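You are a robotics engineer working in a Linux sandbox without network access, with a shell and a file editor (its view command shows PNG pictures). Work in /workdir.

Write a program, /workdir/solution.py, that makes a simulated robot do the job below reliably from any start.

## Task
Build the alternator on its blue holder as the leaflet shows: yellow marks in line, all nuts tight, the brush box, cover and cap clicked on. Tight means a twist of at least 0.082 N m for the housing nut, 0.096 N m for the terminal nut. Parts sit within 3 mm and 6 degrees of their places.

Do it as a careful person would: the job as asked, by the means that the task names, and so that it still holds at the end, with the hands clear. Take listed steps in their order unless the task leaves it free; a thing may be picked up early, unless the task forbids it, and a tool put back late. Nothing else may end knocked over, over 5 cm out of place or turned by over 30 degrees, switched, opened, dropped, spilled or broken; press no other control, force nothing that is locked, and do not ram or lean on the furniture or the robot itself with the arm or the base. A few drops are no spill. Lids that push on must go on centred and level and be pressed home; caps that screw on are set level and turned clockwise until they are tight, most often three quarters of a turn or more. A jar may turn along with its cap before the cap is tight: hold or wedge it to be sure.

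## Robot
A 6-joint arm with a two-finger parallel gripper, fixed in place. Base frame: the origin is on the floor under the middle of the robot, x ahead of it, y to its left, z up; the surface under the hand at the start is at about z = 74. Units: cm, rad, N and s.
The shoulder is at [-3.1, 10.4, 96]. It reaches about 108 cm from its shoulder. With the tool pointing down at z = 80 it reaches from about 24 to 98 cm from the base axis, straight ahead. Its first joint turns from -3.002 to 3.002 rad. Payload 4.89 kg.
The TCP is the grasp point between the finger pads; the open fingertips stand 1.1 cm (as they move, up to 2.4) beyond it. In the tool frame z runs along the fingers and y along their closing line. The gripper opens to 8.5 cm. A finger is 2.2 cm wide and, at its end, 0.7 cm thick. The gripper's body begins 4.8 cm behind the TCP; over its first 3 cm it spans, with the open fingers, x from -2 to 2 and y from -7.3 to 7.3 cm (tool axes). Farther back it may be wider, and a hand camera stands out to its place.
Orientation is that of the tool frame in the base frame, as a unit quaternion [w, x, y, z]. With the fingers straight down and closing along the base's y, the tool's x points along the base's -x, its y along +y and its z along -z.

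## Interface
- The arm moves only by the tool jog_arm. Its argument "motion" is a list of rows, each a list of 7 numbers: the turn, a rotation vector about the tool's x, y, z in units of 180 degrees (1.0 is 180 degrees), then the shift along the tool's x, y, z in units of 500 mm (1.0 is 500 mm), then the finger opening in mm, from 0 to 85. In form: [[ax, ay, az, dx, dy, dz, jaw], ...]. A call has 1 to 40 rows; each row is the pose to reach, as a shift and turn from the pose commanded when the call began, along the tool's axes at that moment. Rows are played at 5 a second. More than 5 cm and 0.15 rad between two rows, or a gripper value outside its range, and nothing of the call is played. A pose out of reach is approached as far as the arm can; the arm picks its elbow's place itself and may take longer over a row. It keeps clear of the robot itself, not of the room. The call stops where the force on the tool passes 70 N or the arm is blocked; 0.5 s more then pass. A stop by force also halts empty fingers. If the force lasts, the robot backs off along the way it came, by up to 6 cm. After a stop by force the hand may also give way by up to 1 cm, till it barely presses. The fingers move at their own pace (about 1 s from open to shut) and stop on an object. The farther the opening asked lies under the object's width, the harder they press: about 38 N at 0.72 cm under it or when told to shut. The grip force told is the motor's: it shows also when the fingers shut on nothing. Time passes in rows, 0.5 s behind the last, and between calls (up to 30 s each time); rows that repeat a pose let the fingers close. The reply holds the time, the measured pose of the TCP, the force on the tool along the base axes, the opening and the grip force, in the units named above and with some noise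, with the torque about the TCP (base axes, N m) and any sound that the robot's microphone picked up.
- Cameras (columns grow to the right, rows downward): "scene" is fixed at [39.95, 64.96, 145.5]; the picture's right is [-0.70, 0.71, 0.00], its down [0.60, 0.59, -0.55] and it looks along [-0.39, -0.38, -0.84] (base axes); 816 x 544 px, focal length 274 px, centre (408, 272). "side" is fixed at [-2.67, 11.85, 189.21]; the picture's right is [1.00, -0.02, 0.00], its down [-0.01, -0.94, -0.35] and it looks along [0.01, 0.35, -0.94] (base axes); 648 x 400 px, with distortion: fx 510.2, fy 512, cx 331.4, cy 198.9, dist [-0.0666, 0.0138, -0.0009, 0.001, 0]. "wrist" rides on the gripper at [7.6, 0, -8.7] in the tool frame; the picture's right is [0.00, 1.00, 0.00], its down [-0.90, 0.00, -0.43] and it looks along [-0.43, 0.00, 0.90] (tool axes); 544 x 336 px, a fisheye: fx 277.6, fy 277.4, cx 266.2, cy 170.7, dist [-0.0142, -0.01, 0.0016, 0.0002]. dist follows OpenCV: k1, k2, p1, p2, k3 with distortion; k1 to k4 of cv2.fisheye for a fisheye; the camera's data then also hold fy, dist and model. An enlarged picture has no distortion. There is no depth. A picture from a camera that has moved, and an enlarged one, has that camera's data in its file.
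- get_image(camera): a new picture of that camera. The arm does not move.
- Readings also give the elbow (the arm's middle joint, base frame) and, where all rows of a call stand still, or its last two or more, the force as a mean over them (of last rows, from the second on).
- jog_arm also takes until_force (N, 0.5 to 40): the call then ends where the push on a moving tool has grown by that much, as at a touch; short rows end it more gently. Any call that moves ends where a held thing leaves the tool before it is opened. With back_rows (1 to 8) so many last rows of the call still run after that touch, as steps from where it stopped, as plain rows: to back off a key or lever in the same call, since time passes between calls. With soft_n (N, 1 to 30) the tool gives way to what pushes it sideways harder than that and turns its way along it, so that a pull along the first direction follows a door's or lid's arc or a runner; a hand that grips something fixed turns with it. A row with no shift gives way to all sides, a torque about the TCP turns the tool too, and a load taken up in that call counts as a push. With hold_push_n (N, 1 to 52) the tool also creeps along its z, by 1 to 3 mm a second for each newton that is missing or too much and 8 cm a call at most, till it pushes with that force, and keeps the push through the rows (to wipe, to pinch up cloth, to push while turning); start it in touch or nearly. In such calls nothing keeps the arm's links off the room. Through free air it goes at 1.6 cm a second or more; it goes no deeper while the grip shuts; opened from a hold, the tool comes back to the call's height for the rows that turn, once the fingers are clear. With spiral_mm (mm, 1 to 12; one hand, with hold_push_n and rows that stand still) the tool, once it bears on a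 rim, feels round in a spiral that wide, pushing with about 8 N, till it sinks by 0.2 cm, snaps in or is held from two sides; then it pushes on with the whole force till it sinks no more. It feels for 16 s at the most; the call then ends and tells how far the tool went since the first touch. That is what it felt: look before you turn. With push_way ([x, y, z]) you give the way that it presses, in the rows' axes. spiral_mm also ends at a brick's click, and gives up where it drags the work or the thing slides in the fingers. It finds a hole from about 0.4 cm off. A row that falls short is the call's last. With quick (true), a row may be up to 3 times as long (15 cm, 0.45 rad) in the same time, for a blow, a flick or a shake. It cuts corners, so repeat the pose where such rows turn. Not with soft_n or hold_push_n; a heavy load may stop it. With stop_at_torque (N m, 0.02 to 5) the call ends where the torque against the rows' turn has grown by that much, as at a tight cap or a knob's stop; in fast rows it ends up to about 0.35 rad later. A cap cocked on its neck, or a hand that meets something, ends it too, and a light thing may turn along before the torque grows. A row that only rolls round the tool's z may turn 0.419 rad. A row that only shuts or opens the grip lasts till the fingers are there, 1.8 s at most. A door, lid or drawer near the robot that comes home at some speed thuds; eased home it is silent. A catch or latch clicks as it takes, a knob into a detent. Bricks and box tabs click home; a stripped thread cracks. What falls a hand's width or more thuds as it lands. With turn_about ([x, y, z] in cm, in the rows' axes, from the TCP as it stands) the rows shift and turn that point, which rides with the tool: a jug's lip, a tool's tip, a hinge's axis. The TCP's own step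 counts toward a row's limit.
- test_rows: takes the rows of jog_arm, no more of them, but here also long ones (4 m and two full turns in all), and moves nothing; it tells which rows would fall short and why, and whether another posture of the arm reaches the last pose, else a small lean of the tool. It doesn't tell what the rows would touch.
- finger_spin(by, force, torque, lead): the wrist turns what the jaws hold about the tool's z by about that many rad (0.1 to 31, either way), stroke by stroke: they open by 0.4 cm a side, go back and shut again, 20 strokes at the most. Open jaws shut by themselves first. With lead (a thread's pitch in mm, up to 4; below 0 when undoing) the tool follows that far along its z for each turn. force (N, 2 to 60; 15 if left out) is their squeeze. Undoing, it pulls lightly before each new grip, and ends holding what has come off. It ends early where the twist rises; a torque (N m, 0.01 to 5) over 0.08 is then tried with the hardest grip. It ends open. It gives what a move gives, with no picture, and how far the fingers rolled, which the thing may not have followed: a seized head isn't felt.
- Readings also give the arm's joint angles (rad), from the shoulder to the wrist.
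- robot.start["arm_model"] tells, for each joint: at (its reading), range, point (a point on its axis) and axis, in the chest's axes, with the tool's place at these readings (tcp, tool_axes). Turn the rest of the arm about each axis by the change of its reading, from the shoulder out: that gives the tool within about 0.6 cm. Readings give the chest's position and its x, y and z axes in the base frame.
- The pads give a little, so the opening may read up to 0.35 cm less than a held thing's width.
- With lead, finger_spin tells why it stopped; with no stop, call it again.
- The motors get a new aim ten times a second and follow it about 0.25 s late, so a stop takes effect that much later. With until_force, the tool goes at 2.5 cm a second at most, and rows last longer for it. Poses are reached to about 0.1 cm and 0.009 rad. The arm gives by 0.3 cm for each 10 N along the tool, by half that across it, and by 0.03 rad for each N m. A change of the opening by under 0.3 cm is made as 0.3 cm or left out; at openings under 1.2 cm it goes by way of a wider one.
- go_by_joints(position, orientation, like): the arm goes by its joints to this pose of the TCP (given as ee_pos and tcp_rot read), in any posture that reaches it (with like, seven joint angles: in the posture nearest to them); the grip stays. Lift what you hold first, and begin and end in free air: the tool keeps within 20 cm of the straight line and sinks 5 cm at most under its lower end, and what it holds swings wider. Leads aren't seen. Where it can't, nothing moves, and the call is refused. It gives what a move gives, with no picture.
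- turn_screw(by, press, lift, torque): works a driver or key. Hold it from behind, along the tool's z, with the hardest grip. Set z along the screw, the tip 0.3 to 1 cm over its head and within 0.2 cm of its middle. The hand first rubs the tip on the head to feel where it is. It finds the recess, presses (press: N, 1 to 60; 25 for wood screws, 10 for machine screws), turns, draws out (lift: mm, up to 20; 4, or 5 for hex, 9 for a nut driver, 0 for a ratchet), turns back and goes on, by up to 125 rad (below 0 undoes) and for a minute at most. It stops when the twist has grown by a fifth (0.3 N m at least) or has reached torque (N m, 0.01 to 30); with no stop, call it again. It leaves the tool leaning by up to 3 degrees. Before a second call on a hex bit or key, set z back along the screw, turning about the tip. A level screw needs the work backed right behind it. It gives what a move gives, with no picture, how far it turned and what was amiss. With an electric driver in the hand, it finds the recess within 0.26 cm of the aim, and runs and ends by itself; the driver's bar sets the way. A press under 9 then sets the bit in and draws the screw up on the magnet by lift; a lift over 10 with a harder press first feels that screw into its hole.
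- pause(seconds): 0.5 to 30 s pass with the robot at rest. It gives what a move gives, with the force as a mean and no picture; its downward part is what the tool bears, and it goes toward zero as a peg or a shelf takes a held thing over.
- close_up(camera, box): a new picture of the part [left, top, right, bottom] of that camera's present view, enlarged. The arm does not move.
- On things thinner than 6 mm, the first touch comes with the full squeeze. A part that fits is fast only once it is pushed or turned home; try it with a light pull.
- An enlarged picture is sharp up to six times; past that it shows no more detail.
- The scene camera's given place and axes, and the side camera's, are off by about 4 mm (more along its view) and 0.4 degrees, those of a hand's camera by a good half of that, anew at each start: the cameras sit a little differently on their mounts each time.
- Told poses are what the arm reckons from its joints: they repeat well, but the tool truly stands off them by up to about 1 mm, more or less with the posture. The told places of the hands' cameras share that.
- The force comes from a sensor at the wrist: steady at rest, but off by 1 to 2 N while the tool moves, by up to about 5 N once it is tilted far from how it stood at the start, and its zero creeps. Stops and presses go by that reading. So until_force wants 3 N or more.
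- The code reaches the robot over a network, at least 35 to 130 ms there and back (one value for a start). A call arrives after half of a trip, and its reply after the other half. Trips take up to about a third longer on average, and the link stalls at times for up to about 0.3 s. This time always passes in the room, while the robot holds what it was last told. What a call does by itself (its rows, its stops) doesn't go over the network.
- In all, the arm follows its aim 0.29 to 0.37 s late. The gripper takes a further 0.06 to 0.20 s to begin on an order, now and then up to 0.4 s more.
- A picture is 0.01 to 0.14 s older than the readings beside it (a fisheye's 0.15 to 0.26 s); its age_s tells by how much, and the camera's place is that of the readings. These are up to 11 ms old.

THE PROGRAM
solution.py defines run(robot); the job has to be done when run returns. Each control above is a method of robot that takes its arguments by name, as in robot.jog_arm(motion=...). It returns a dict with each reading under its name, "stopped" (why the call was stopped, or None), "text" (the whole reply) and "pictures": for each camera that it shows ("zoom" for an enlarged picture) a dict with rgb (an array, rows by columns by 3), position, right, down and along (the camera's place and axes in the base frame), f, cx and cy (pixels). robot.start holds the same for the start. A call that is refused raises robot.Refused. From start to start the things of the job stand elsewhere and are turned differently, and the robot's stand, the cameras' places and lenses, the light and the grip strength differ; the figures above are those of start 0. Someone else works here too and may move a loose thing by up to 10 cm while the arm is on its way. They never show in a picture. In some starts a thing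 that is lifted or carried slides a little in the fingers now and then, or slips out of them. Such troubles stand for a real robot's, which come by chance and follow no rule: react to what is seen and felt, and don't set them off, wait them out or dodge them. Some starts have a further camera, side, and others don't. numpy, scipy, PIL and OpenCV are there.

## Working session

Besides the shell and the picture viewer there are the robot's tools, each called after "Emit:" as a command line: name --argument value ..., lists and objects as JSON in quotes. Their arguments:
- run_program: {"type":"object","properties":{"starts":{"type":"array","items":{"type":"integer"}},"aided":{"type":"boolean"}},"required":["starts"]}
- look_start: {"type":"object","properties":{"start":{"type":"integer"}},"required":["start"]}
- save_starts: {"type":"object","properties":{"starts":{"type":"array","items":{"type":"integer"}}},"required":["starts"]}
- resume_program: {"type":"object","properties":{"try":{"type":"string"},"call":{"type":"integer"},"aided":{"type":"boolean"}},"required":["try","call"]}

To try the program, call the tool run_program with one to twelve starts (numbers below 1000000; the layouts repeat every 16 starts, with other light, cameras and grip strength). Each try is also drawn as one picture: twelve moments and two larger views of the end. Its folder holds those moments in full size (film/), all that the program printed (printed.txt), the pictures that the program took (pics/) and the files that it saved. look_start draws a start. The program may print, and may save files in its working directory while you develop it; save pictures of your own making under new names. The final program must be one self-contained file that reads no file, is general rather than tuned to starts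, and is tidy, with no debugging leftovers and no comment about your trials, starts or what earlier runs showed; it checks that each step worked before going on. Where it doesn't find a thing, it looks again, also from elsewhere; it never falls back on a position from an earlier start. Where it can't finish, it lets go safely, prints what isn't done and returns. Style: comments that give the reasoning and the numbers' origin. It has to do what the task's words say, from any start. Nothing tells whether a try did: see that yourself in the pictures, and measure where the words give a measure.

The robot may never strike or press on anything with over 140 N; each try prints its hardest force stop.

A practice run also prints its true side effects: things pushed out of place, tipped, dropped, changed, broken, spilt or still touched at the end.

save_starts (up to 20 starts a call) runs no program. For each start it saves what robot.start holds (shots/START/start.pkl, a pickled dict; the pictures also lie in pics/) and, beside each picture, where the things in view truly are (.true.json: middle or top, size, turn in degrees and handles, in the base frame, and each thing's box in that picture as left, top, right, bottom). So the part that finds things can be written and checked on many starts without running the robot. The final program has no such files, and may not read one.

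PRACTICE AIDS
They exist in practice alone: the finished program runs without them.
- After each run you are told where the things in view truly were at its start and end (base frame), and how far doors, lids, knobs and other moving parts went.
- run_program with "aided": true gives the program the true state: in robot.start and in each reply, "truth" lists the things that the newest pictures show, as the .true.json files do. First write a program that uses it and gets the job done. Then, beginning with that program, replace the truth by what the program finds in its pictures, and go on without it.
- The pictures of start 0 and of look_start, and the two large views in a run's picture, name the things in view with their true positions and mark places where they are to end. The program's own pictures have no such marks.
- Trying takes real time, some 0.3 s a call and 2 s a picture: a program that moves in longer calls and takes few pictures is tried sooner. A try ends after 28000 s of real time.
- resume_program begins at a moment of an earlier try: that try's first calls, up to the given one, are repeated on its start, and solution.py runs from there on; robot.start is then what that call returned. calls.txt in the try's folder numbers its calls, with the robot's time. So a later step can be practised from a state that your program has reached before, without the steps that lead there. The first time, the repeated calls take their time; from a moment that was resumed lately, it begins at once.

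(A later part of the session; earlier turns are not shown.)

```bash
cd /workdir && cat src/b_shapes.py
```

```text
# ------------------------------------------------------------------------------------------
# Outlines: the edges of each part that show in a picture
# ------------------------------------------------------------------------------------------

class Shape:
    """Edge points with their tangents, and the upright tubes that may hide them."""

    tilt = 0.0
    on_bench = (1.0, 1.0, 0.08, 0, 0, 0.2)      # how far a first guess may be off: it is level, its height known

    def __init__(self, spacing, period=2 * PI):
        self.spacing = spacing
        self.period = period            # the turn after which it looks the same; 0 if round
        self.points, self.tangents = np.zeros((0, 3)), np.zeros((0, 3))
        self.walls, self.solids, self.bulk = [], [], []

    def _add(self, points, tangents):
        self.points = np.vstack([self.points, points])
        self.tangents = np.vstack([self.tangents, tangents])
        return self

    def ring(self, r, z, at=(0, 0), middle=0.0, span=2 * PI):
        n = max(math.ceil(r * span / self.spacing), math.ceil(2 * span))
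        a = middle + span * ((np.arange(n) + 0.5) / n - 0.5)
        return self._add(np.c_[at[0] + r * np.cos(a), at[1] + r * np.sin(a), np.full(n, z)],
                         np.c_[-np.sin(a), np.cos(a), np.zeros(n)])

    def line(self, a, b):
        way = np.subtract(b, a)
        n = math.ceil(norm(way) / self.spacing)
        return self._add(a + np.outer((np.arange(n) + 0.5) / n, way), np.tile(way / norm(way), (n, 1)))

    def lines(self, corners, z, closed=True):
        for a, b in zip(corners, corners[1:] + corners[:closed]):
            self.line((*a, z), (*b, z))
        return self

    def wall(self, r, low, high, at=(0, 0)):
        """An upright cylinder, of which the two flanks show."""
        heights = np.linspace(low, high, max(3, math.ceil((high - low) / self.spacing / 1.5)))
        self.walls.append((np.array(at, float), r, heights))
        return self

    def solid(self, r, low, high, at=(0, 0), bore=-1.0):
        self.solids.append((np.array(at, float), r, bore, low, high))
        return self.column(r, high, at)

    def column(self, r, top, at=(0, 0)):
        """Room that the hand has to keep out of."""
        self.bulk.append((at[0], at[1], r, top))
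        return self

    def middle(self):
        return (self.points.min(0) + self.points.max(0)) / 2

    def size(self):
        return float(np.linalg.norm(self.points - self.middle, axis=1).max())

    @property
    def height(self):
        return max(top for *_, top in self.bulk)

    def columns(self, pose):
        bulk = np.array(self.bulk)
        tops = pose.out(bulk[:, [0, 1, 3]])
        return np.c_[tops[:, :2], bulk[:, 2], tops[:, 2]]

    def underside(self):
        return np.array([[x, y, 0] + r * heading(k * PI / 4) for x, y, r, _ in self.bulk for k in range(8)])

    def seen_from(self, eye):
        """The edge points that the part itself leaves free to an eye in its own frame."""
        points, tangents = [self.points], [self.tangents]
        for at, r, z in self.walls:
            way = eye[:2] - at
            for side in (-1, 1):
                a = math.atan2(way[1], way[0]) + side * math.acos(min(1.0, r / norm(way)))
                points.append(np.c_[np.tile(at + r * heading(a)[:2], (len(z), 1)), z])
                tangents.append(np.tile(UP, (len(z), 1)))
        points, tangents = np.vstack(points), np.vstack(tangents)
        way = (eye - points) / np.linalg.norm(eye - points, axis=1, keepdims=True)
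        slope, free = way[:, :2], np.ones(len(points), bool)
        for at, r, bore, low, high in self.solids:
            # The sight line is within the tube's height from `first` to `last` cm along it.
            ends = (np.array([[low], [high]]) - points[:, 2]) / (way[:, 2] + 1e-9)
            first, last = np.maximum(ends.min(0), 0.06), ends.max(0)
            foot = points[:, :2] - at
            nearest = np.clip(-(foot * slope).sum(1) / ((slope ** 2).sum(1) + 1e-9),
                              first, np.maximum(first, last))
            off = [np.linalg.norm(foot + slope * t[:, None], axis=1) for t in (nearest, first, last)]
            free &= ~((last > first) & (off[0] < r - 0.01) & (np.maximum(off[1], off[2]) > bore + 0.01))
        return points[free], tangents[free]


class Toppled(Shape):
    """A round part that has fallen over, its top towards +x.  This frame is level, under its middle."""

    def __init__(self, upright, tilt):
        super().__init__(upright.spacing)
        self.upright, self.tilt = upright, tilt
        self.skin = np.array([r * heading(a) + z * UP for _, r, _, low, high in upright.solids
                              for z in np.linspace(low, high, 2 + int(high - low)) for a in every(PI / 6)])
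        self.rest = self.leaning(tilt)
        self.points = self.rest.out(upright.points)
        for x, y, z in self.rest.out(self.skin):
            self.column(0.4, z, (x, y))

    def leaning(self, tilt):
        """The part's own frame when it touches the bench at that tilt, with its foot where it is now."""
        R = turn([0, tilt, 0])
        return Pose((-self.upright.height / 2 * math.sin(self.tilt), 0, -(self.skin @ R[2]).min()), R)

    def seen_from(self, eye):
        points, tangents = self.upright.seen_from(self.rest.into(eye))
        return self.rest.out(points), tangents @ self.rest.R.T


STUD_ANGLES = np.radians([45.0, 135.0, -141.9, -38.1])
STUDS = [6.155 * heading(a)[:2] for a in STUD_ANGLES]
TERMINAL = np.array([3.345, -1.355])    # the copper stud; the rectifier's peg mirrors it
PEG = TERMINAL * [-1, 1]
REGULATOR_AT = np.array([0.0, -3.64])


def holder_shape():
    s = Shape(0.35)
    s.ring(4.165, 3.52).ring(2.8, 3.52).ring(4.165, 0.59).ring(2.8, 0.59).solid(4.165, 0, 3.52, bore=2.8)
    s.lines([(9.48, 5.49), (-9.48, 5.49), (-9.48, -5.49), (9.48, -5.49)], 0.57)
    for x, r, tip in ((7.2, 0.47, 0.236), (-6.8, 0.307, 0.153)):
        at = (x, 0)
        s.ring(0.79, 3.93, at).wall(0.79, 0.8, 3.7, at).solid(0.79, 0, 3.93, at)
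        s.ring(tip, 6.19, at).wall(r, 4.1, 5.5, at).solid(r, 0, 5.9, at).column(r, 6.2, at)
    for x in np.linspace(-8.7, 8.7, 16):
        for y in np.linspace(-4.7, 4.7, 9):
            if abs(x) > 8 or abs(y) > 4:
                s.column(0.9, 1.0 if abs(x) > 7 and abs(y) > 3 else 0.6, (x, y))    # bolts in the corners
    return s


def drive_end_shape():
    s = Shape(0.3)
    s.ring(5.41, 3.39).ring(5.175, 3.39).solid(5.41, 0.3, 3.39, bore=4.7)
    s.ring(2.25, 1.67).ring(1.91, 1.67).ring(0.97, 0.31).solid(2.25, 0, 1.67, bore=1.85)
    for x, hole, end in ((7.2, 0.496, 1.12), (-6.8, 0.33, 0.96)):
        s.ring(hole, 1.59, (x, 0)).ring(end, 1.59, (x, 0), 0 if x > 0 else PI, 2.2)
        s.column(end, 1.6, (x, 0)).column(1.7, 1.6, (0.8 * x, 0))
    for at in STUDS:
        s.wall(0.28, 4.0, 9.4, at).ring(0.19, 9.83, at).solid(0.28, 2, 9.7, at).column(0.8, 3.4, at)
    return s


def slip_ring_end_shape():
    s = Shape(0.22)
    s.ring(1.456, 4.62).ring(0.85, 4.62).solid(1.456, 0, 4.62, bore=0.85).column(5.41, 3.55)
    for a, span in ((0, 0.8), (PI / 2, 1.0), (PI, 0.8), (-PI / 2, 1.25)):
        s.ring(5.39, 3.55, middle=a + (0.06 * math.cos(a)), span=span)
    for a, at in zip(STUD_ANGLES, STUDS):
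        s.ring(0.34, 3.55, at).ring(0.745, 3.55, at, a, 2.4).column(0.8, 3.55, at)
    s.wall(0.284, 3.8, 9.6, TERMINAL).ring(0.21, 10.0, TERMINAL).solid(0.284, 0, 9.85, TERMINAL)
    s.wall(0.244, 3.7, 4.6, PEG)
    for x in (-1.1, 1.1):
        s.wall(0.19, 3.7, 4.4, REGULATOR_AT + [x, 0])
    return s


def rectifier_shape():
    s = Shape(0.2)
    s.ring(2.38, 0.87, middle=PI / 2, span=3.3).ring(4.585, 0.87, middle=PI / 2, span=3.3)
    s.ring(0.84, 1.87, TERMINAL).ring(0.34, 1.87, TERMINAL).solid(0.84, 0, 1.87, TERMINAL)
    s.ring(0.84, 0.76, PEG).ring(0.3, 0.76, PEG).column(0.84, 0.8, PEG)
    for a in np.linspace(-0.1, PI + 0.1, 11):
        s.column(1.2, 1.2, 3.5 * heading(a))
    for k in range(6):
        diode = 3.095 * heading(PI / 2 + (k - 2.5) * 0.544)
        s.ring(0.583, 1.0, diode).ring(0.42, 1.18, diode)
    return s


def regulator_shape():
    s = Shape(0.1, PI)
    s.lines([(1.7, 0.695), (-1.7, 0.695), (-1.7, -0.695), (1.7, -0.695)], 0.895).solid(0.78, 0, 1.7)
    for x in (-1.1, 1.1):
        s.ring(0.238, 0.895, (x, 0)).column(0.9, 0.9, (x, 0))
    for k in range(4):
        for side in (-0.05, 0.05):
            x = (k - 1.5) * 0.298 + side
            s.lines([(x, -0.5), (x, 0.5)], 1.94, closed=False)
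    return s


def brush_box_shape():
    s = Shape(0.1)
    s.ring(1.14, 1.9).ring(1.14, 0.0).wall(1.14, 0.2, 1.6).solid(1.14, 0, 1.9).solid(0.85, 0, 1.6, (0, -1.7))
    s.lines([(0.8, -1.1), (0.8, -2.557), (-0.8, -2.557), (-0.8, -1.1)], 1.63, closed=False)
    for x in (-1, 1):
        s.lines([(x * 0.265, -1.17), (x * 0.531, -1.17), (x * 0.531, -2.35), (x * 0.265, -2.35)], 1.765)
    return s


def cover_shape():
    s = Shape(0.3)
    s.ring(5.196, 3.42).ring(5.196, 0.0).solid(5.196, 0, 3.42)
    s.ring(1.683, 3.42).ring(1.683, 4.4).ring(1.5, 4.63).solid(1.683, 0, 4.4)
    s.spacing = 0.12    # the hole and the mark are all that tell how it is turned
    s.ring(0.76, 3.42, TERMINAL)
    return s.lines([(0.46, -3.9), (-0.46, -3.9), (-0.46, -5.12), (0.46, -5.12)], 3.42)


def nut_shape(flats, height, sides=False):
    s = Shape(0.07, PI / 3)
    corners = [flats / math.sqrt(3) * heading(a)[:2] for a in every(PI / 3, PI / 6)]
    s.lines(corners, height - 0.09)
    for corner in corners if sides else ():
        s.line((*corner, 0.1), (*corner, height - 0.1))
    return s.ring(0.369, height).ring(flats / 2, 0.0).solid(flats / 2, 0, height - 0.09)


def bearing_shape(outer, seal_out, seal_in, bore, height):
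    s = Shape(0.15, 0)
    for r in (outer, seal_out, seal_in, bore):
        s.ring(r, height)
    return s.column(outer, height)


def stator_shape():
    s = Shape(0.35, 0)
    s.ring(4.99, 3.41).ring(4.99, 1.0).ring(3.836, 3.41).ring(3.836, 1.0).wall(4.99, 1.1, 3.3)
    s.ring(4.564, 4.34).ring(3.983, 4.34)
    return s.solid(4.99, 1.0, 3.41, bore=3.836).solid(4.564, 0, 4.34, bore=3.983)


def rotor_shape():
    s = Shape(0.14, 0)
    s.on_bench = (1.0, 1.0, 0.4, 0, 0, 0)       # in the wooden block's hole it stands 0.3 cm higher
    s.ring(0.36, 13.79).wall(0.591, 9.7, 13.3).solid(0.591, 8.7, 13.5)
    s.ring(0.881, 9.51).ring(0.881, 8.7).solid(0.881, 8.7, 9.51)
    s.ring(0.6, 0.0).wall(0.745, 0.3, 4.2).solid(0.7, 0.1, 4.5)
    s.spacing = 0.25
    for z in (12.02, 12.29, 12.73, 13.03, 13.48):       # the slip rings
        s.ring(0.6, z)
    s.spacing = 0.4
    return s.ring(3.7, 7.8).wall(3.74, 5.2, 7.4).solid(3.68, 5.45, 7.8).solid(2.8, 4.5, 8.68).column(3.8, 8.7)


def cap_shape():
    s = Shape(0.08, 0).ring(0.447, 1.524).ring(0.745, 1.22).ring(0.745, 0.06).wall(0.745, 0.1, 1.1)
    return s.solid(0.745, 0, 1.22).solid(0.55, 0, 1.42)


def bush_shape():
    s = Shape(0.1, 0).ring(1.042, 2.325).ring(0.338, 2.325).ring(1.042, 1.61).ring(0.674, 0.05)
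    return s.wall(0.674, 0.1, 1.4).solid(1.042, 1.61, 2.325).solid(0.674, 0, 1.61)


def sleeve_shape():
    return Shape(0.12, 0).ring(1.642, 0.85).ring(0.979, 0.85).ring(1.642, 0.02).solid(1.642, 0, 0.85)


SHAPES = {
    "holder": holder_shape(),
    "drive end housing": drive_end_shape(),
    "large bearing": bearing_shape(1.724, 1.479, 1.0, 0.754, 1.06),
    "stator": stator_shape(),
    "rotor": rotor_shape(),
    "small bearing": bearing_shape(1.376, 1.19, 0.821, 0.633, 0.76),
    "sleeve": sleeve_shape(),
    "slip ring housing": slip_ring_end_shape(),
    "housing nut": nut_shape(1.19, 1.11),
    "rectifier": rectifier_shape(),
    "regulator": regulator_shape(),
    "brush box": brush_box_shape(),
    "cover": cover_shape(),
    "bush": bush_shape(),
    "terminal nut": nut_shape(1.41, 0.9),
    "cap": cap_shape(),
}

# How the tall and the round parts come to rest when they fall over: on two rims, or on a side.
TOPPLED = {
    "rotor": [Toppled(SHAPES["rotor"], tilt) for tilt in (1.07, PI / 2, 2.07)],
    "housing nut": [Toppled(nut_shape(1.19, 1.11, sides=True), PI / 2)],
    "bush": [Toppled(SHAPES["bush"], 1.35)],
    "terminal nut": [Toppled(nut_shape(1.41, 0.9, sides=True), PI / 2)],
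    "cap": [Toppled(SHAPES["cap"], PI / 2)],
}


def postures(name):
    return [SHAPES[name], *TOPPLED.get(name, ())]
```

```bash
cd /workdir && cat src/c_vision.py src/c_wmap.py
```

```text
# ------------------------------------------------------------------------------------------
# Vision: outlines are searched for in a picture, then fitted to its edges
# ------------------------------------------------------------------------------------------

def tip_reach(opening):
    """How far the fingertips stand beyond the TCP.  They swing on links 5.7 cm long."""
    return math.sqrt(5.7 ** 2 - (opening / 2 - 0.55) ** 2) - 3.25


def camera_pose(picture):
    axes = np.array([picture[k] for k in ("right", "down", "along")], float).T
    return Pose(picture["position"], turn(rotvec(axes)))


class View:
    """A picture without distortion, and where the hand was when it was taken."""

    def __init__(self, picture, tool=None, opening=0.0, fix=None):
        self.rgb = np.asarray(picture["rgb"])
        self.f, self.centre = picture["f"], np.array([picture["cx"], picture["cy"]])
        self.told = self.camera = camera_pose(picture)
        self.tool, self.opening = tool, opening
        if fix:
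            self.correct(fix)
        # The root evens out the contrast of dark and bright parts.
        self.image = cv2.GaussianBlur(np.sqrt(self.rgb.astype(np.float32) / 255), (0, 0), 1.0)

    def correct(self, fix):
        """`fix` shifts and turns the camera from its told place, along the tool's axes."""
        mount = Pose(self.told.p, self.tool.R)
        self.camera = mount @ fix @ mount.inverse() @ self.told

    def project(self, points):
        q = self.camera.into(points)
        return q[..., :2] / np.maximum(q[..., 2:], 1e-3) * self.f + self.centre

    def scale(self, point):
        """Pixels to a cm at that point."""
        return self.f / max(self.camera.into(point)[2], 1.0)

    def on_plane(self, pixel, z):
        ray = np.append((np.asarray(pixel, float) - self.centre) / self.f, 1.0) @ self.camera.R.T
        return self.camera.p + ray * (z - self.camera.p[2]) / ray[2]

    def shows(self, points, margin=4):
        """Whether points lie in the picture and not behind a finger (2.2 cm wide)."""
        pixels = self.project(points)
        free = ((pixels > margin) & (pixels < np.array(self.rgb.shape[1::-1]) - 1 - margin)).all(-1)
        if self.tool:
            q, eye = self.tool.into(points), self.tool.into(self.camera.p)
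            # The sight line crosses the fingers' near and far faces; does it meet one between?
            shares = [(x - q[..., 0]) / np.maximum(eye[0] - q[..., 0], 1e-3) for x in (-1.15, 1.15)]
            tip = tip_reach(self.opening) + 0.05
            below = (q[..., 2] - tip) / np.maximum(q[..., 2] - eye[2], 1e-3)
            first, last = np.maximum(np.maximum(shares[0], below), 0), shares[1]
            ends = [q + share[..., None] * (eye - q) for share in (first, last)]
            aside = [np.abs(end[..., 1]) - self.opening / 2 for end in ends]
            free &= ~((last > first) & (aside[0] > -0.08) & (aside[1] < 0.9 + 0.5 * (tip - ends[1][..., 2])))
        return free

    def sample(self, image, points):
        pixels = self.project(points).astype(np.float32)
        return cv2.remap(image, pixels[..., 0], pixels[..., 1], cv2.INTER_LINEAR,
                         borderMode=cv2.BORDER_REPLICATE)

    def edges(self, points, tangents, window):
        """For each point the nearest strong edge across its tangent: normal, offset, strength."""
        pixels = self.project(points)
        along = self.project(points + 0.01 * tangents) - pixels
        along /= np.linalg.norm(along, axis=1, keepdims=True) + 1e-12
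        normals = np.c_[-along[:, 1], along[:, 0]]
        steps = np.arange(-window - 2, window + 3)
        profile = 0
        for aside in (-1.5, 0.0, 1.5):
            at = (pixels + aside * along)[:, None] + normals[:, None] * steps[None, :, None]
            at = at.astype(np.float32)
            profile = profile + cv2.remap(self.image, at[..., 0], at[..., 1], cv2.INTER_LINEAR,
                                          borderMode=cv2.BORDER_REPLICATE) / 3
        slope = np.linalg.norm(profile[:, 2:] - profile[:, :-2], axis=2) / 2
        before, here, after = slope[:, :-2], slope[:, 1:-1], slope[:, 2:]
        peaks = here * (here >= before) * (here >= after)
        best = np.argmax(np.sqrt(peaks) * np.exp(-0.5 * (steps[2:-2] / (0.8 * window)) ** 2), axis=1)
        a, b, c, strength = (v[np.arange(len(best)), best] for v in (before, here, after, peaks))
        offset = steps[2:-2][best] + np.clip(0.5 * (a - c) / np.minimum(a - 2 * b + c, -1e-9), -0.5, 0.5)
        # The wood's grain stays under 0.005 a pixel; the parts' edges have 0.02 and more.
        return normals, offset, np.clip((strength - 0.004) / 0.012, 0, 1)


def visible_edges(shape, pose, view):
    points, tangents = shape.seen_from(pose.into(view.camera.p))
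    points, tangents = pose.out(points), tangents @ pose.R.T
    free = view.shows(points)
    return points[free], tangents[free], len(free)


def support(shape, pose, view):
    """The share of the outline in view that lies on an edge of the picture, within 0.3 mm."""
    points, tangents, count = visible_edges(shape, pose, view)
    if len(points) < 0.25 * count:
        return 0.0
    near = max(1.3, 0.03 * view.scale(points.mean(0)))
    _, offset, strength = view.edges(points, tangents, math.ceil(near) + 2)
    share = float(np.mean(strength * (np.abs(offset) < near)))
    if shape in TOPPLED["rotor"]:
        # By their edges its two ends are much alike, but only one has rings redder than the shaft.
        own = pose @ shape.rest
        near_side = own.into(view.camera.p) * [1, 1, 0]
        spots = own.out([[0.6 * near_side / norm(near_side) + z * UP for z in (10.8, 12.5, 13.25)]])
        red, _, blue = np.log(view.sample(view.rgb, spots)[0] + 6.0).T
        share *= 0.5 + 0.5 * ramp(max((red - blue)[1:]) - (red - blue)[0], 0.4, 0.7)
    return share


def fit(shape, start, views, slack, windows=(0.2, 0.12, 0.07, 0.05, 0.04), axes=np.eye(3), fix=None):
    """Moves the outline onto the edges of the views, by robust least squares.

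    `slack` tells how far the pose may be off: three shifts and three turns along `axes`.  With
    `fix`, the camera's place on the hand is fitted too, and returned with the pose."""
    pivot = shape.points.mean(0)
    slack = np.r_[slack, [0.3] * 3 + [0.006] * 3] if fix else np.array(slack, float)
    slack = np.maximum(slack, 1e-6)
    total, pose = np.zeros(len(slack)), start
    for window in windows:
        rows, misses, weights, scales = [], [], [], []
        for view in views:
            points, tangents, _ = visible_edges(shape, pose, view)
            if len(points) < 5:
                continue
            reach = max(3, round(window * view.scale(points.mean(0))))
            normals, offset, strength = view.edges(points, tangents, reach)
            q = view.camera.into(points)
            grad = view.f / q[:, 2:] * np.c_[normals, -(normals * q[:, :2]).sum(1) / q[:, 2]]
            push = grad @ view.camera.R.T
            row = [push @ axes, np.cross(points - pose.out(pivot), push) @ axes]
            if fix:
                row += [-push @ view.tool.R, -np.cross(points - view.camera.p, push) @ view.tool.R]
            rows.append(np.hstack(row))
            misses.append(offset)
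            weights.append(strength)
            scales.append(np.full(len(offset), max(0.8, reach / 4)))
        if not rows:
            break
        rows, misses = np.vstack(rows), np.concatenate(misses)
        weights, scales = np.concatenate(weights), np.concatenate(scales)
        step = np.zeros(len(slack))
        for _ in range(6):
            # Neighbouring points err together, so each counts as if it were good to 3 pixels.
            w = weights / (1 + ((misses - rows @ step) / scales) ** 2) / 3.0 ** 2
            step = np.linalg.solve(rows.T @ (rows * w[:, None]) + np.diag(slack ** -2),
                                   rows.T @ (w * misses) - total / slack ** 2)
        total += step
        R = turn(axes @ step[3:6]) @ pose.R
        pose = Pose(pose.out(pivot) + axes @ step[:3] - R @ pivot, R)
        if fix:
            fix = fix @ Pose(step[6:9], turn(step[9:]))
            for view in views:
                view.correct(fix)
    return (pose, fix) if fix else pose


def edge_field(view, centre, z, cell, half):
    """The edges of the picture, seen from above in the plane z, as doubled angles."""
    grid = np.arange(-half, half + 1) * cell
    points = np.dstack([*np.meshgrid(centre[0] + grid, centre[1] + grid), np.full((len(grid),) * 2, z)])
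    blur = 0.5 * cell * view.scale([centre[0], centre[1], z])
    image = view.sample(cv2.GaussianBlur(view.image, (0, 0), blur) if blur > 1 else view.image, points)
    gx, gy = (cv2.Sobel(image, cv2.CV_32F, *d, scale=1 / 8) for d in ((1, 0), (0, 1)))
    field = np.dstack([(gx * gx - gy * gy).sum(2), 2 * (gx * gy).sum(2)])
    # Every clear edge counts alike, so that a glint does not outweigh a whole outline.
    field *= (view.shows(points, 1) / ((gx * gx + gy * gy).sum(2) + 0.02 ** 2))[..., None]
    return cv2.GaussianBlur(field.astype(np.float32), (0, 0), 0.6)


def search(shape, view, centre, radius, count=3, cell=None):
    """The likeliest upright poses of a shape within `radius` of `centre`."""
    size = np.linalg.norm(shape.points[:, :2], axis=1).max()
    cell = cell or max(0.04 + 0.018 * size, 1.0 / view.scale(centre))
    reach = math.ceil(radius / cell)
    pad = math.ceil((size + 1.2) / cell)
    turns = math.ceil(shape.period * size / (2 * cell)) if shape.period else 1
    base = np.median(shape.points[:, 2])
    fields, width = {}, 2 * reach + 1
    scores = np.zeros((turns, width, width), np.float32)
    for k in range(turns):
        pose = Pose.level(centre, k * shape.period / turns)
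        points, tangents = shape.seen_from(pose.into(view.camera.p))
        # Each point is looked up in the plane nearest to its height, as the camera sees it there.
        layers = centre[2] + base + 1.5 * np.round((points[:, 2] - base) / 1.5)
        eye = view.camera.p
        ends = [eye + (p - eye) * ((layers - eye[2]) / (p[:, 2] - eye[2]))[:, None]
                for p in (pose.out(points), pose.out(points + 0.01 * tangents))]
        angles = 2 * np.arctan2(*(ends[1] - ends[0])[:, 1::-1].T)
        cells = np.clip(np.round((ends[0] - centre)[:, :2] / cell).astype(int), -pad, pad) + pad
        score = np.zeros((width, width, 2), np.float32)
        for z, (i, j), way in zip(layers, cells, -np.c_[np.cos(angles), np.sin(angles)].astype(np.float32)):
            if z not in fields:
                fields[z] = edge_field(view, centre, z, cell, reach + pad)
            score += fields[z][j:j + width, i:i + width] * way
        scores[k] = score.sum(2) / len(points)
    found = []
    for _ in range(count):
        k, j, i = np.unravel_index(np.argmax(scores), scores.shape)
        found.append(Pose.level(centre + np.array([i - reach, j - reach, 0]) * cell, k * shape.period / turns))
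        scores[np.arange(k - 3, k + 4) % turns, max(j - 3, 0):j + 4, max(i - 3, 0):i + 4] = -1
    return found


def find(shape, views, centre, radius):
    """The best fitting level pose near `centre`, with its support."""
    poses = [fit(shape, pose, views, shape.on_bench, (0.3, 0.2, 0.12, 0.07, 0.05, 0.04)[not shape.tilt:])
             for view in views for pose in search(shape, view, centre, radius)]
    return max(((np.mean([support(shape, pose, view) for view in views]), pose) for pose in poses),
               key=lambda pair: pair[0])


# ------------------------------------------------------------------------------------------
# The bench from above: colours tell where to look for each part, and what stands in the way
# ------------------------------------------------------------------------------------------

LOG = []  #D
WOOD, GREY, PALE, DARK, BRASS, COPPER, RED, BLUE = range(8)

# For each part, plainest first: the height of its face, the radius from which on the bench is
# bare, and rings round its axis: (colour, inner radius, outer radius, share of that colour).
LOOKS = {
    "slip ring housing": (3.5, 7.2, [(PALE, 1.2, 5.3, 1.0)]),
    "drive end housing": (2.5, 7.2, [(PALE, 1.0, 5.3, 0.7)]),
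    "cover": (3.5, 6.2, [(DARK, 0.0, 5.1, 0.9)]),
    "stator": (4.2, 6.0, [(COPPER, 3.95, 4.6, 0.8)]),
    "rectifier": (1.0, 5.4, [(GREY, 2.4, 4.6, 0.5), (RED, 2.6, 3.6, 0.1), (WOOD, 0.0, 1.8, 0.8)]),
    "rotor": (8.3, 4.8, [(GREY, 0.0, 3.6, 1.0), (DARK, 2.4, 3.6, 0.25)]),
    "regulator": (1.0, 2.5, [(BLUE, 0.0, 1.7, 0.5)]),
    "bush": (1.8, 1.9, [(RED, 0.0, 0.9, 1.0)]),
    "brush box": (1.8, 3.3, [(COPPER, 0.0, 1.2, 1.0)]),
    "large bearing": (1.0, 2.5, [(GREY, 0.8, 1.7, 1.0), (DARK, 1.1, 1.4, 0.3), (PALE, 0.8, 1.7, 0.15)]),
    "sleeve": (0.8, 2.4, [(GREY, 1.0, 1.6, 0.7)]),
    "small bearing": (0.8, 2.1, [(RED, 0.7, 1.3, 0.7)]),
    "housing nut": (0.8, 1.5, [(BRASS, 0.0, 0.7, 0.55)]),
    "cap": (1.0, 1.6, [(DARK, 0.0, 0.7, 0.8)]),
    "terminal nut": (0.8, 1.6, [(COPPER, 0.0, 0.8, 0.3)]),
}
TOPPLED_LOOKS = {**LOOKS, "rotor": (5.0, 8.0, [(GREY, 0.0, 2.8, 1.0)])}


def tints(view):
    """Red over green, blue over green and brightness, as logarithms: a cast only shifts them."""
    logs = np.log(cv2.GaussianBlur(view.rgb.astype(np.float32), (0, 0), 0.8) + 6)
    return np.dstack([logs[..., 0] - logs[..., 1], logs[..., 2] - logs[..., 1], logs[..., 1]])


def wood_tint(views, spots):
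    """Most of the spots are bare bench, so their median is the wood."""
    return np.median(np.vstack([view.sample(tints(view), spots[None])[view.shows(spots[None])]
                                for view in views]), axis=0)


def colour_maps(view, wood):
    """How far each pixel is of each colour.  Sheen pales a colour but keeps its hue."""
    red, blue, light = (tints(view) - wood).transpose(2, 0, 1)
    bare = np.hypot(red, blue) < 0.06
    light = light - (np.median(light[bare]) if bare.mean() > 0.02 else 0)     # exposure varies
    red, blue = red + 0.165, blue - 0.185                                       # wood against steel
    depth, hue = np.hypot(red, blue), np.degrees(np.arctan2(-blue, red))

    def of_hue(middle, half, least):
        return ramp(np.abs(hue - middle), half + 5, half - 3) * ramp(depth, 0.7 * least, least)

    # Where red is overexposed, copper turns yellow.
    unclipped = ramp(cv2.GaussianBlur(view.rgb[..., 0], (0, 0), 0.8).astype(np.float32), 240, 220)

    # Seen from straight above, copper gleams in the wood's own colour, but brighter than its grain gets.
    coarse = np.clip(128 + 80 * light[::4, ::4], 0, 255).astype(np.uint8)
    around = cv2.resize(cv2.medianBlur(coarse, 15), light.shape[::-1]) / 80 - 1.6
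    gleam = ramp(light - around, 0.12, 0.2) * of_hue(47, 16, 0.12)
    grey = ramp(depth, 0.13, 0.08)
    # Wooden blocks are of a deeper colour than the bench, or brighter for their depth.
    bench = of_hue(47, 14, 0.12) * ramp(depth + 0.22 * np.maximum(light, -0.2), 0.41, 0.36)
    return np.dstack([bench * (1 - gleam), grey, grey * ramp(light, -0.25, 0.1), grey * ramp(light, 0.0, -0.25),
                      of_hue(80, 16, 0.25) * unclipped, np.maximum(of_hue(42, 16, 0.48), 0.5 * gleam),
                      of_hue(0, 16, 0.22), of_hue(-125, 35, 0.25)]).astype(np.float32)


def blue_spots(pictures, shoulder, height):
    """Places within reach where a fixed camera shows a blue patch amid wood, the likeliest first."""
    grid = np.arange(-100.0, 100.0)
    points = np.dstack([*np.meshgrid(grid, grid), np.full((200, 200), height + 1.5)])
    away = np.linalg.norm((points - shoulder)[..., :2], axis=2)
    score = np.zeros(away.shape)
    for name in set(pictures) - {"wrist"}:
        view = View(pictures[name])
        red, green, blue = np.log(view.sample(view.rgb, points).astype(np.float32) + 8).transpose(2, 0, 1)
        shown = view.shows(points).astype(np.float32)
        patch = cv2.GaussianBlur(shown * (blue - red > 0.35) * (blue - green > 0.08), (0, 0), 4)
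        wood = cv2.GaussianBlur(shown * (red - blue > 0.15) * (red > green), (0, 0), 12)
        score += patch * (0.05 + wood) * (away > 35) * (away < 90)
    while score.max() > 0.04:
        best = points[np.unravel_index(score.argmax(), score.shape)]
        yield best - 1.5 * UP
        score[np.linalg.norm(points - best, axis=2) < 14] = 0


class Chart:
    """Views from several places, laid over one another in the holder's frame."""

    CELL = 0.2

    def __init__(self, views, frame, spots, wood):
        self.views, self.frame = views, frame
        self.colours = [colour_maps(view, wood) for view in views]
        self.bare = [cv2.erode(cv2.medianBlur(np.ascontiguousarray(colours[..., WOOD]), 5), np.ones((7, 7)))
                     for colours in self.colours]
        spots = frame.into(spots)
        self.low, self.high = np.round(spots.min(0)) - 12, np.round(spots.max(0)) + 12
        self.planes = {}
        self.tops = self.carve()
        # The leaflet, with its pictures of parts, and the wall are all that is both tall and wide.
        tall = cv2.morphologyEx((self.tops > 25).astype(np.uint8), cv2.MORPH_OPEN, np.ones((3, 3)))
        _, labels, stats, _ = cv2.connectedComponentsWithStats(tall)
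        self.walls = (tall > 0) & (stats[labels, cv2.CC_STAT_AREA] > 150)
        self.from_walls = cv2.resize(cv2.distanceTransform((~self.walls).astype(np.uint8), cv2.DIST_L2, 5),
                                     self.grid(0.0, self.CELL).shape[1::-1])

    def grid(self, z, cell):
        x, y = np.meshgrid(*(np.arange(a + cell / 2, b, cell) for a, b in zip(self.low[:2], self.high[:2])))
        return self.frame.out(np.dstack([x, y, np.full(x.shape, z)]))

    def plane(self, z):
        """The mean colours at a height, and where any of the views shows bare bench through it."""
        if z not in self.planes:
            points = self.grid(z, self.CELL)
            total, weights, empty = 0, 0.01, 0
            for view, colours, bare in zip(self.views, self.colours, self.bare):
                way = view.camera.p - points
                weight = view.shows(points) * way[..., 2] ** 2 / (way ** 2).sum(2)
                total += weight[..., None] * np.dstack([view.sample(colours[..., k:k + 4], points) for k in (0, 4)])
                weights += weight
                empty = np.maximum(empty, (weight > 0) * view.sample(bare, points))
            self.planes[z] = total / weights[..., None], empty
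        return self.planes[z]

    def inside(self, circles, cell):
        """The cells of the grid that lie in any of the circles (x, y, radius)."""
        mask = np.zeros(self.grid(0.0, cell).shape[:2], np.uint8)
        for x, y, radius in circles:
            middle = (self.frame.into([x, y, self.frame.p[2]]) - self.low)[:2] / cell - 0.5
            cv2.circle(mask, [int(v) for v in 16 * middle], int(16 * radius / cell), 1, -1, shift=4)
        return mask

    def ring_mean(self, image, inner, outer):
        steps = np.arange(-round(outer / self.CELL), round(outer / self.CELL) + 1) * self.CELL
        r = np.hypot(*np.meshgrid(steps, steps))
        ring = ((r >= inner) & (r <= outer)).astype(np.float32)
        return cv2.filter2D(image.astype(np.float32), -1, ring / ring.sum())

    def likely_places(self, looks, taken):
        """The places whose colours suit a part's looks best, outside the taken circles (x, y, radius)."""
        z, clear, rings = looks
        colours, empty = self.plane(z)
        points = self.grid(0.0, self.CELL)
        known = self.inside(taken, self.CELL)
        # A part stands by itself, and no view sees the bench through its face.
        around = self.ring_mean(np.maximum(np.maximum(empty, known), 0.5 * (self.from_walls < 1.5)), clear, clear + 0.8)
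        score = (self.from_walls > 0.6 * clear) * (1 - known) * ramp(around, *((0.2, 0.5) if clear > 4 else (0.6, 0.9)))
        score *= ramp(self.ring_mean(1 - empty, *rings[0][1:3]), 0.2, 0.7 * rings[0][3] + 0.2)
        for colour, inner, outer, share in rings:
            mean = self.ring_mean(colours[..., colour] * (1 - known * (z < 5)), inner, outer)
            score *= ramp(mean, 0, share) * (0.95 + 0.05 * mean)
        while score.max() > 0.1:
            best = np.unravel_index(score.argmax(), score.shape)
            yield float(score[best]), points[best]
            score[np.linalg.norm(points - points[best], axis=2) < max(2.0, rings[0][2])] = 0

    def pick(self, name, shapes, taken):
        """The best of a part's shapes and its pose, by colours and outline together; or no pose."""
        best, choice = 0.15, (shapes[0], None)
        for shape in shapes:
            looks = (TOPPLED_LOOKS if shape.tilt else LOOKS)[name]
            for colours, place in itertools.islice(self.likely_places(looks, taken), 12):
                if colours > best:
                    outline, pose = self.check(shape, place)
                    LOG.append((name, shape.tilt, colours, outline, place))  #D
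                    if outline > 0.45 and colours * outline > best:
                        best, choice = colours * outline, (shape, pose)
        return choice

    def check(self, shape, place):
        """Fits an outline near a place, in the best views of it."""
        points = place + shape.points
        views = [view for view in self.views if view.shows(points).mean() > 0.85]
        views = sorted(views, key=lambda view: norm((view.camera.p - place)[:2]))[:3]
        if not views:
            return 0.0, None
        reach = 0.6 + 0.2 * np.abs(shape.points[:, :2]).max()
        poses = [fit(shape, pose, views[:1], shape.on_bench) for pose in search(shape, views[0], place, reach, 2)]
        # The views disagree by a few mm until the camera is calibrated, so each fits on its own.
        scores = [np.mean([support(shape, fit(shape, pose, [view], shape.on_bench, (0.3, 0.15, 0.08)), view)
                           for view in views]) for pose in poses]
        return max(scores), poses[int(np.argmax(scores))]

    def carve(self):
        """How high things stand on each square cm: all room is free through which bare wood shows."""
        layers = [self.grid(z, 1.0) for z in np.arange(0.5, 28.0)]
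        free, shown = np.zeros(np.shape(layers)[:3], bool), False
        for view, bare in zip(self.views, self.bare):
            for k, layer in enumerate(layers):
                free[k] |= view.shows(layer) & (view.sample(bare, layer) > 0.8)
            shown |= view.shows(layers[0], 12)
        shown = cv2.erode(shown.astype(np.uint8), np.ones((5, 5)))
        tops = (np.cumprod(~free, axis=0).sum(0) * shown).astype(np.uint8)
        # Brown pictures on the leaflet pass for wood and cut slits into it; those are filled.
        return np.where(tops > 0, cv2.morphologyEx(tops, cv2.MORPH_CLOSE, np.ones((5, 5))), 0)

    def obstacles(self, known):
        """Columns for all that stands outside the known circles.  Mere fringes of those are dropped."""
        rest = (self.tops > 0) * (1 - self.inside(known, 1.0))
        rest = (rest > 0) & (cv2.dilate(cv2.erode(rest, np.ones((2, 2))), np.ones((3, 3))) > 0)
        feet, tops = self.grid(0.0, 1.0), self.tops.astype(float)
        # No wood shows above the leaflet, so its slope is added here: it leans back by 30 degrees.
        y = self.frame.into(feet)[..., 1]
        behind = self.walls & (y > 0)
        if behind.any():
            fronts = np.where(behind, y, np.inf).min(0)[behind.any(0)]
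            slope = 1.0 + 1.73 * np.maximum(y - np.percentile(fronts, 20), 0)
            near = (cv2.dilate(behind.astype(np.uint8), np.ones((1, 13))) > 0) & (slope > 1)
            tops = np.where(behind, slope, np.where(near, np.minimum(tops, slope), tops))
        return np.c_[feet[rest][:, :2], np.full(rest.sum(), 0.7), (feet[..., 2] + tops)[rest]]
```

```bash
cd /workdir && cat dev/b.sh dev/r4.py dev/dbg.py dev/ed.py dev/tr.py; ls runs | tail -20
```

```text
#!/bin/bash
# dev/b.sh tail.py [state file]
cd /workdir; S=tmp/state.py; if [ -n "$2" ]; then (echo -n "STATE = "; cat $2; echo) > $S; else echo "STATE = None" > $S; fi
dev/mk.sh src/[a-y]_*.py dev/dbg.py $S $1; python3 -m py_compile solution.py
def run(robot):
    robot = Spy(robot)
    w = restore(Builder, robot, STATE)
    arm = w.arm
    for name, tilt in (("bush", 0.6), ("cap", 1.0), ("housing nut", 1.05), ("terminal nut", 1.2)):
        try:
            part = w.part(name); seats = w.seats(name, STUDS[0] if name == "housing nut" else None)
            w.persist(part, lambda: w.fetch(part, seats))
            place = next(w.free_places(part)); print(place.p)
            hand = w.arm.rolled(place.p + 7 * UP, 1.2)
            w.go(hand)
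            goal = hand @ Pose(R=turn([0, tilt, 0]))
            low = min(goal.out(hand_points(3.0))[:, 2].min(), (goal @ w.in_hand).p[2] - 0.7)
            arm.move(goal); arm.move(goal.raised(w.bench + 0.5 - low), 0.7)
            w.let_go(); part.pose = Pose.level([*part.pose.p[:2], w.bench]); w.withdraw()
            say("LAID", name)
            w.persist(part, lambda: w.fetch(part, seats))
            say("GOT", name)
            w.set_down()
        except (GiveUp, Trouble) as e:
            say("FAILED", name, e); w.leave()
import pickle, base64, zlib, time
np.set_printoptions(suppress=True, precision=3, linewidth=160)
CALLS = [0]
T = [0.0]
def say(*a):
    print(f"[{CALLS[0]} {T[0]:.0f}s]", *[round(x, 3) if isinstance(x, float) else x for x in a])
def note(tag, part, pose, view, score, a=None, b=None, quiet=False):
    extra = ""
    if a is not None:
        extra = f"d={b.p - a.p} r={rotvec(b.R @ a.R.T)}"
    if not quiet: say(tag, part.name, pose.p, round(pose.yaw, 3), f"tilt {pose.tilt:.3f} sup {score:.2f}", extra)
    im = view.rgb.copy()
    pts, _, _ = visible_edges(part.shape, pose, view)
    for u in view.project(pts):
        cv2.circle(im, (int(round(u[0] * 8)), int(round(u[1] * 8))), 8, (0, 255, 0), -1, cv2.LINE_AA, 3)
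    name = f"v{CALLS[0]:04d}_{tag}_{part.name.replace(' ', '')}"
    cv2.imwrite(name + ".jpg", im[::-1, ::-1, ::-1])
    dump(name, view, pose=(pose.p, pose.R), part=part.name)
def dump(name, view, **kw):
    pickle.dump(dict(jpg=cv2.imencode(".png", view.rgb)[1], f=view.f, centre=view.centre, told=(view.told.p, view.told.R), camera=(view.camera.p, view.camera.R),
                     tool=view.tool and (view.tool.p, view.tool.R), opening=view.opening, **kw), open(name + ".pk", "wb"))
def snap(w, tag, point, radius):
    v = w.eye.look(point, radius); cv2.imwrite(f"v{CALLS[0]:04d}_{tag}.jpg", v.rgb[::-1, ::-1, ::-1]); dump(f"v{CALLS[0]:04d}_{tag}", v); return v
class Spy:
    def __init__(self, robot):
        self._r, self.start, self.Refused = robot, robot.start, robot.Refused
    def __getattr__(self, name):
        f = getattr(self._r, name)
        def call(**kw):
            r = f(**kw); CALLS[0] += 1; T[0] = r.get("time", T[0]); self.last = r
            with open("trace.pk", "ab") as h: pickle.dump((CALLS[0], name, kw, {k: v for k, v in r.items() if k not in ("pictures", "truth")}), h)
            for line in r["text"].split("\n"):
                if "sound" in line.lower() or "hear" in line.lower(): say("SOUND", line)
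            return r
        return call
def flat(o):
    if isinstance(o, Pose): return ("Pose", o.p.tolist(), o.R.tolist())
    if isinstance(o, np.ndarray): return ("arr", o.tolist(), o.shape)
    if isinstance(o, dict): return {k: flat(v) for k, v in o.items()}
    if isinstance(o, (list, tuple)): return [flat(v) for v in o]
    if isinstance(o, np.floating): return float(o)
    return o
def unflat(o):
    if isinstance(o, tuple) and o and o[0] == "Pose": return Pose(o[1], o[2])
    if isinstance(o, tuple) and o and o[0] == "arr": return np.array(o[1]).reshape(o[2])
    if isinstance(o, dict): return {k: unflat(v) for k, v in o.items()}
    if isinstance(o, list): return [unflat(v) for v in o]
    return o
def checkpoint(w, tag):
    w.arm.rest()
    skip = ("robot", "arm", "eye", "parts", "holder", "held", "shape", "grip")
    own = lambda o: flat({k: v for k, v in vars(o).items() if k not in skip})
    state = dict(w=own(w), arm=own(w.arm), eye=own(w.eye), parts=[own(p) for p in w.parts], calls=CALLS[0], holder=own(w.holder),
                 held=w.parts.index(w.held) if w.held else None, grip=GRIPS[w.held.name].index(w.grip) if w.held else None)
    open(f"state_{CALLS[0]:04d}_{tag.replace(' ', '')}.txt", "w").write(repr(state))
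def restore(cls, robot, state):
    state = unflat(state)
    w = cls.__new__(cls); w.__dict__.update(state["w"]); w.robot = robot
    w.arm = Arm.__new__(Arm); w.arm.__dict__.update(state["arm"]); w.arm.robot = robot
    w.eye = Eye.__new__(Eye); w.eye.__dict__.update(state["eye"]); w.eye.robot = robot; w.eye.arm = w.arm
    def make(d):
        p = Part(d["name"]); p.__dict__.update(d); return p
    w.parts = [make(d) for d in state["parts"]]
    w.holder = w.parts.pop(state["holder"]) if isinstance(state["holder"], int) else make(state["holder"])
    w.held = None if state["held"] is None else w.parts[state["held"]]
    w.grip = w.held and GRIPS[w.held.name][state["grip"]]
    CALLS[0] = state["calls"]; w.arm.read(robot.start)
    return w
def st(w, tag, seat=None):
    a = w.arm
    say(tag, "depth %.3f" % w.depth(seat) if seat and w.held else "", "tips %.3f" % (a.tool.p[2] - tip_reach(a.opening) - w.bench), "F", a.force, "T", a.torque, "w", a.opening, a.stopped[:30], a.heard)
def B(w, name): return next(p for p in w.parts if p.name == name and p.built)
def true_of(robot, name):
    t = robot.get_image(camera="wrist").get("truth")
    t = t["things"] if isinstance(t, dict) else t
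    return [(x["centre"], x.get("turn")) for x in t or [] if name in x["name"]]


def sub(p, old, new, n=1):
    s=open(p).read(); assert s.count(old)>=1, (p, old); assert n is None or s.count(old)==n, (p, old, s.count(old)); open(p,'w').write(s.replace(old,new))
def cut(p, start, end, new):
    s=open(p).read(); a=s.index(start); b=s.index(end,a) if end else len(s); open(p,'w').write(s[:a]+new+s[b:])
A,B,V,W,D,E,F,G,H=['/workdir/src/'+n+'.py' for n in 'a_head b_shapes c_vision c_wmap d_arm e_part f_scout g_hand h_job'.split()]
import pickle, sys, numpy as np
def trace(run):
    out = []
    with open(f'/workdir/runs/{run}/trace.pk', 'rb') as h:
        while True:
            try: out.append(pickle.load(h))
            except EOFError: return out
if __name__ == '__main__':
    lo, hi = int(sys.argv[2]), int(sys.argv[3])
    for n, name, kw, r in trace(sys.argv[1]):
        if lo <= n <= hi:
            extra = [l for l in r['text'].split('\n') if not l.startswith(("time", "ee_pos", "tcp_rot", "ft_force", "mean force", "wrist_torque", "grip_width", "finger_force", "joint", "elbow", "chest", "picture", "truth"))]
            print(n, name, {k: (len(v) if k == 'motion' else v) for k, v in kw.items()}, r.get('time'), r.get('ee_pos'), 'F', r.get('mean force', r.get('ft_force')), 'T', r.get('wrist_torque'), 'w', r.get('grip_width'), 'j7', (r.get('joint angles') or [0])[-1], ' | '.join(extra)[:300] if name != 'close_up' else '')
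019_start25
019_start26
019_start27
019_start28
019_start29
019_start30
019_start31
020_start0
021_start0
022_start0
023_start0
024_start0
025_start0
025_start1
025_start2
025_start3
026_start1
027_start1
028_start1
029_start1
```

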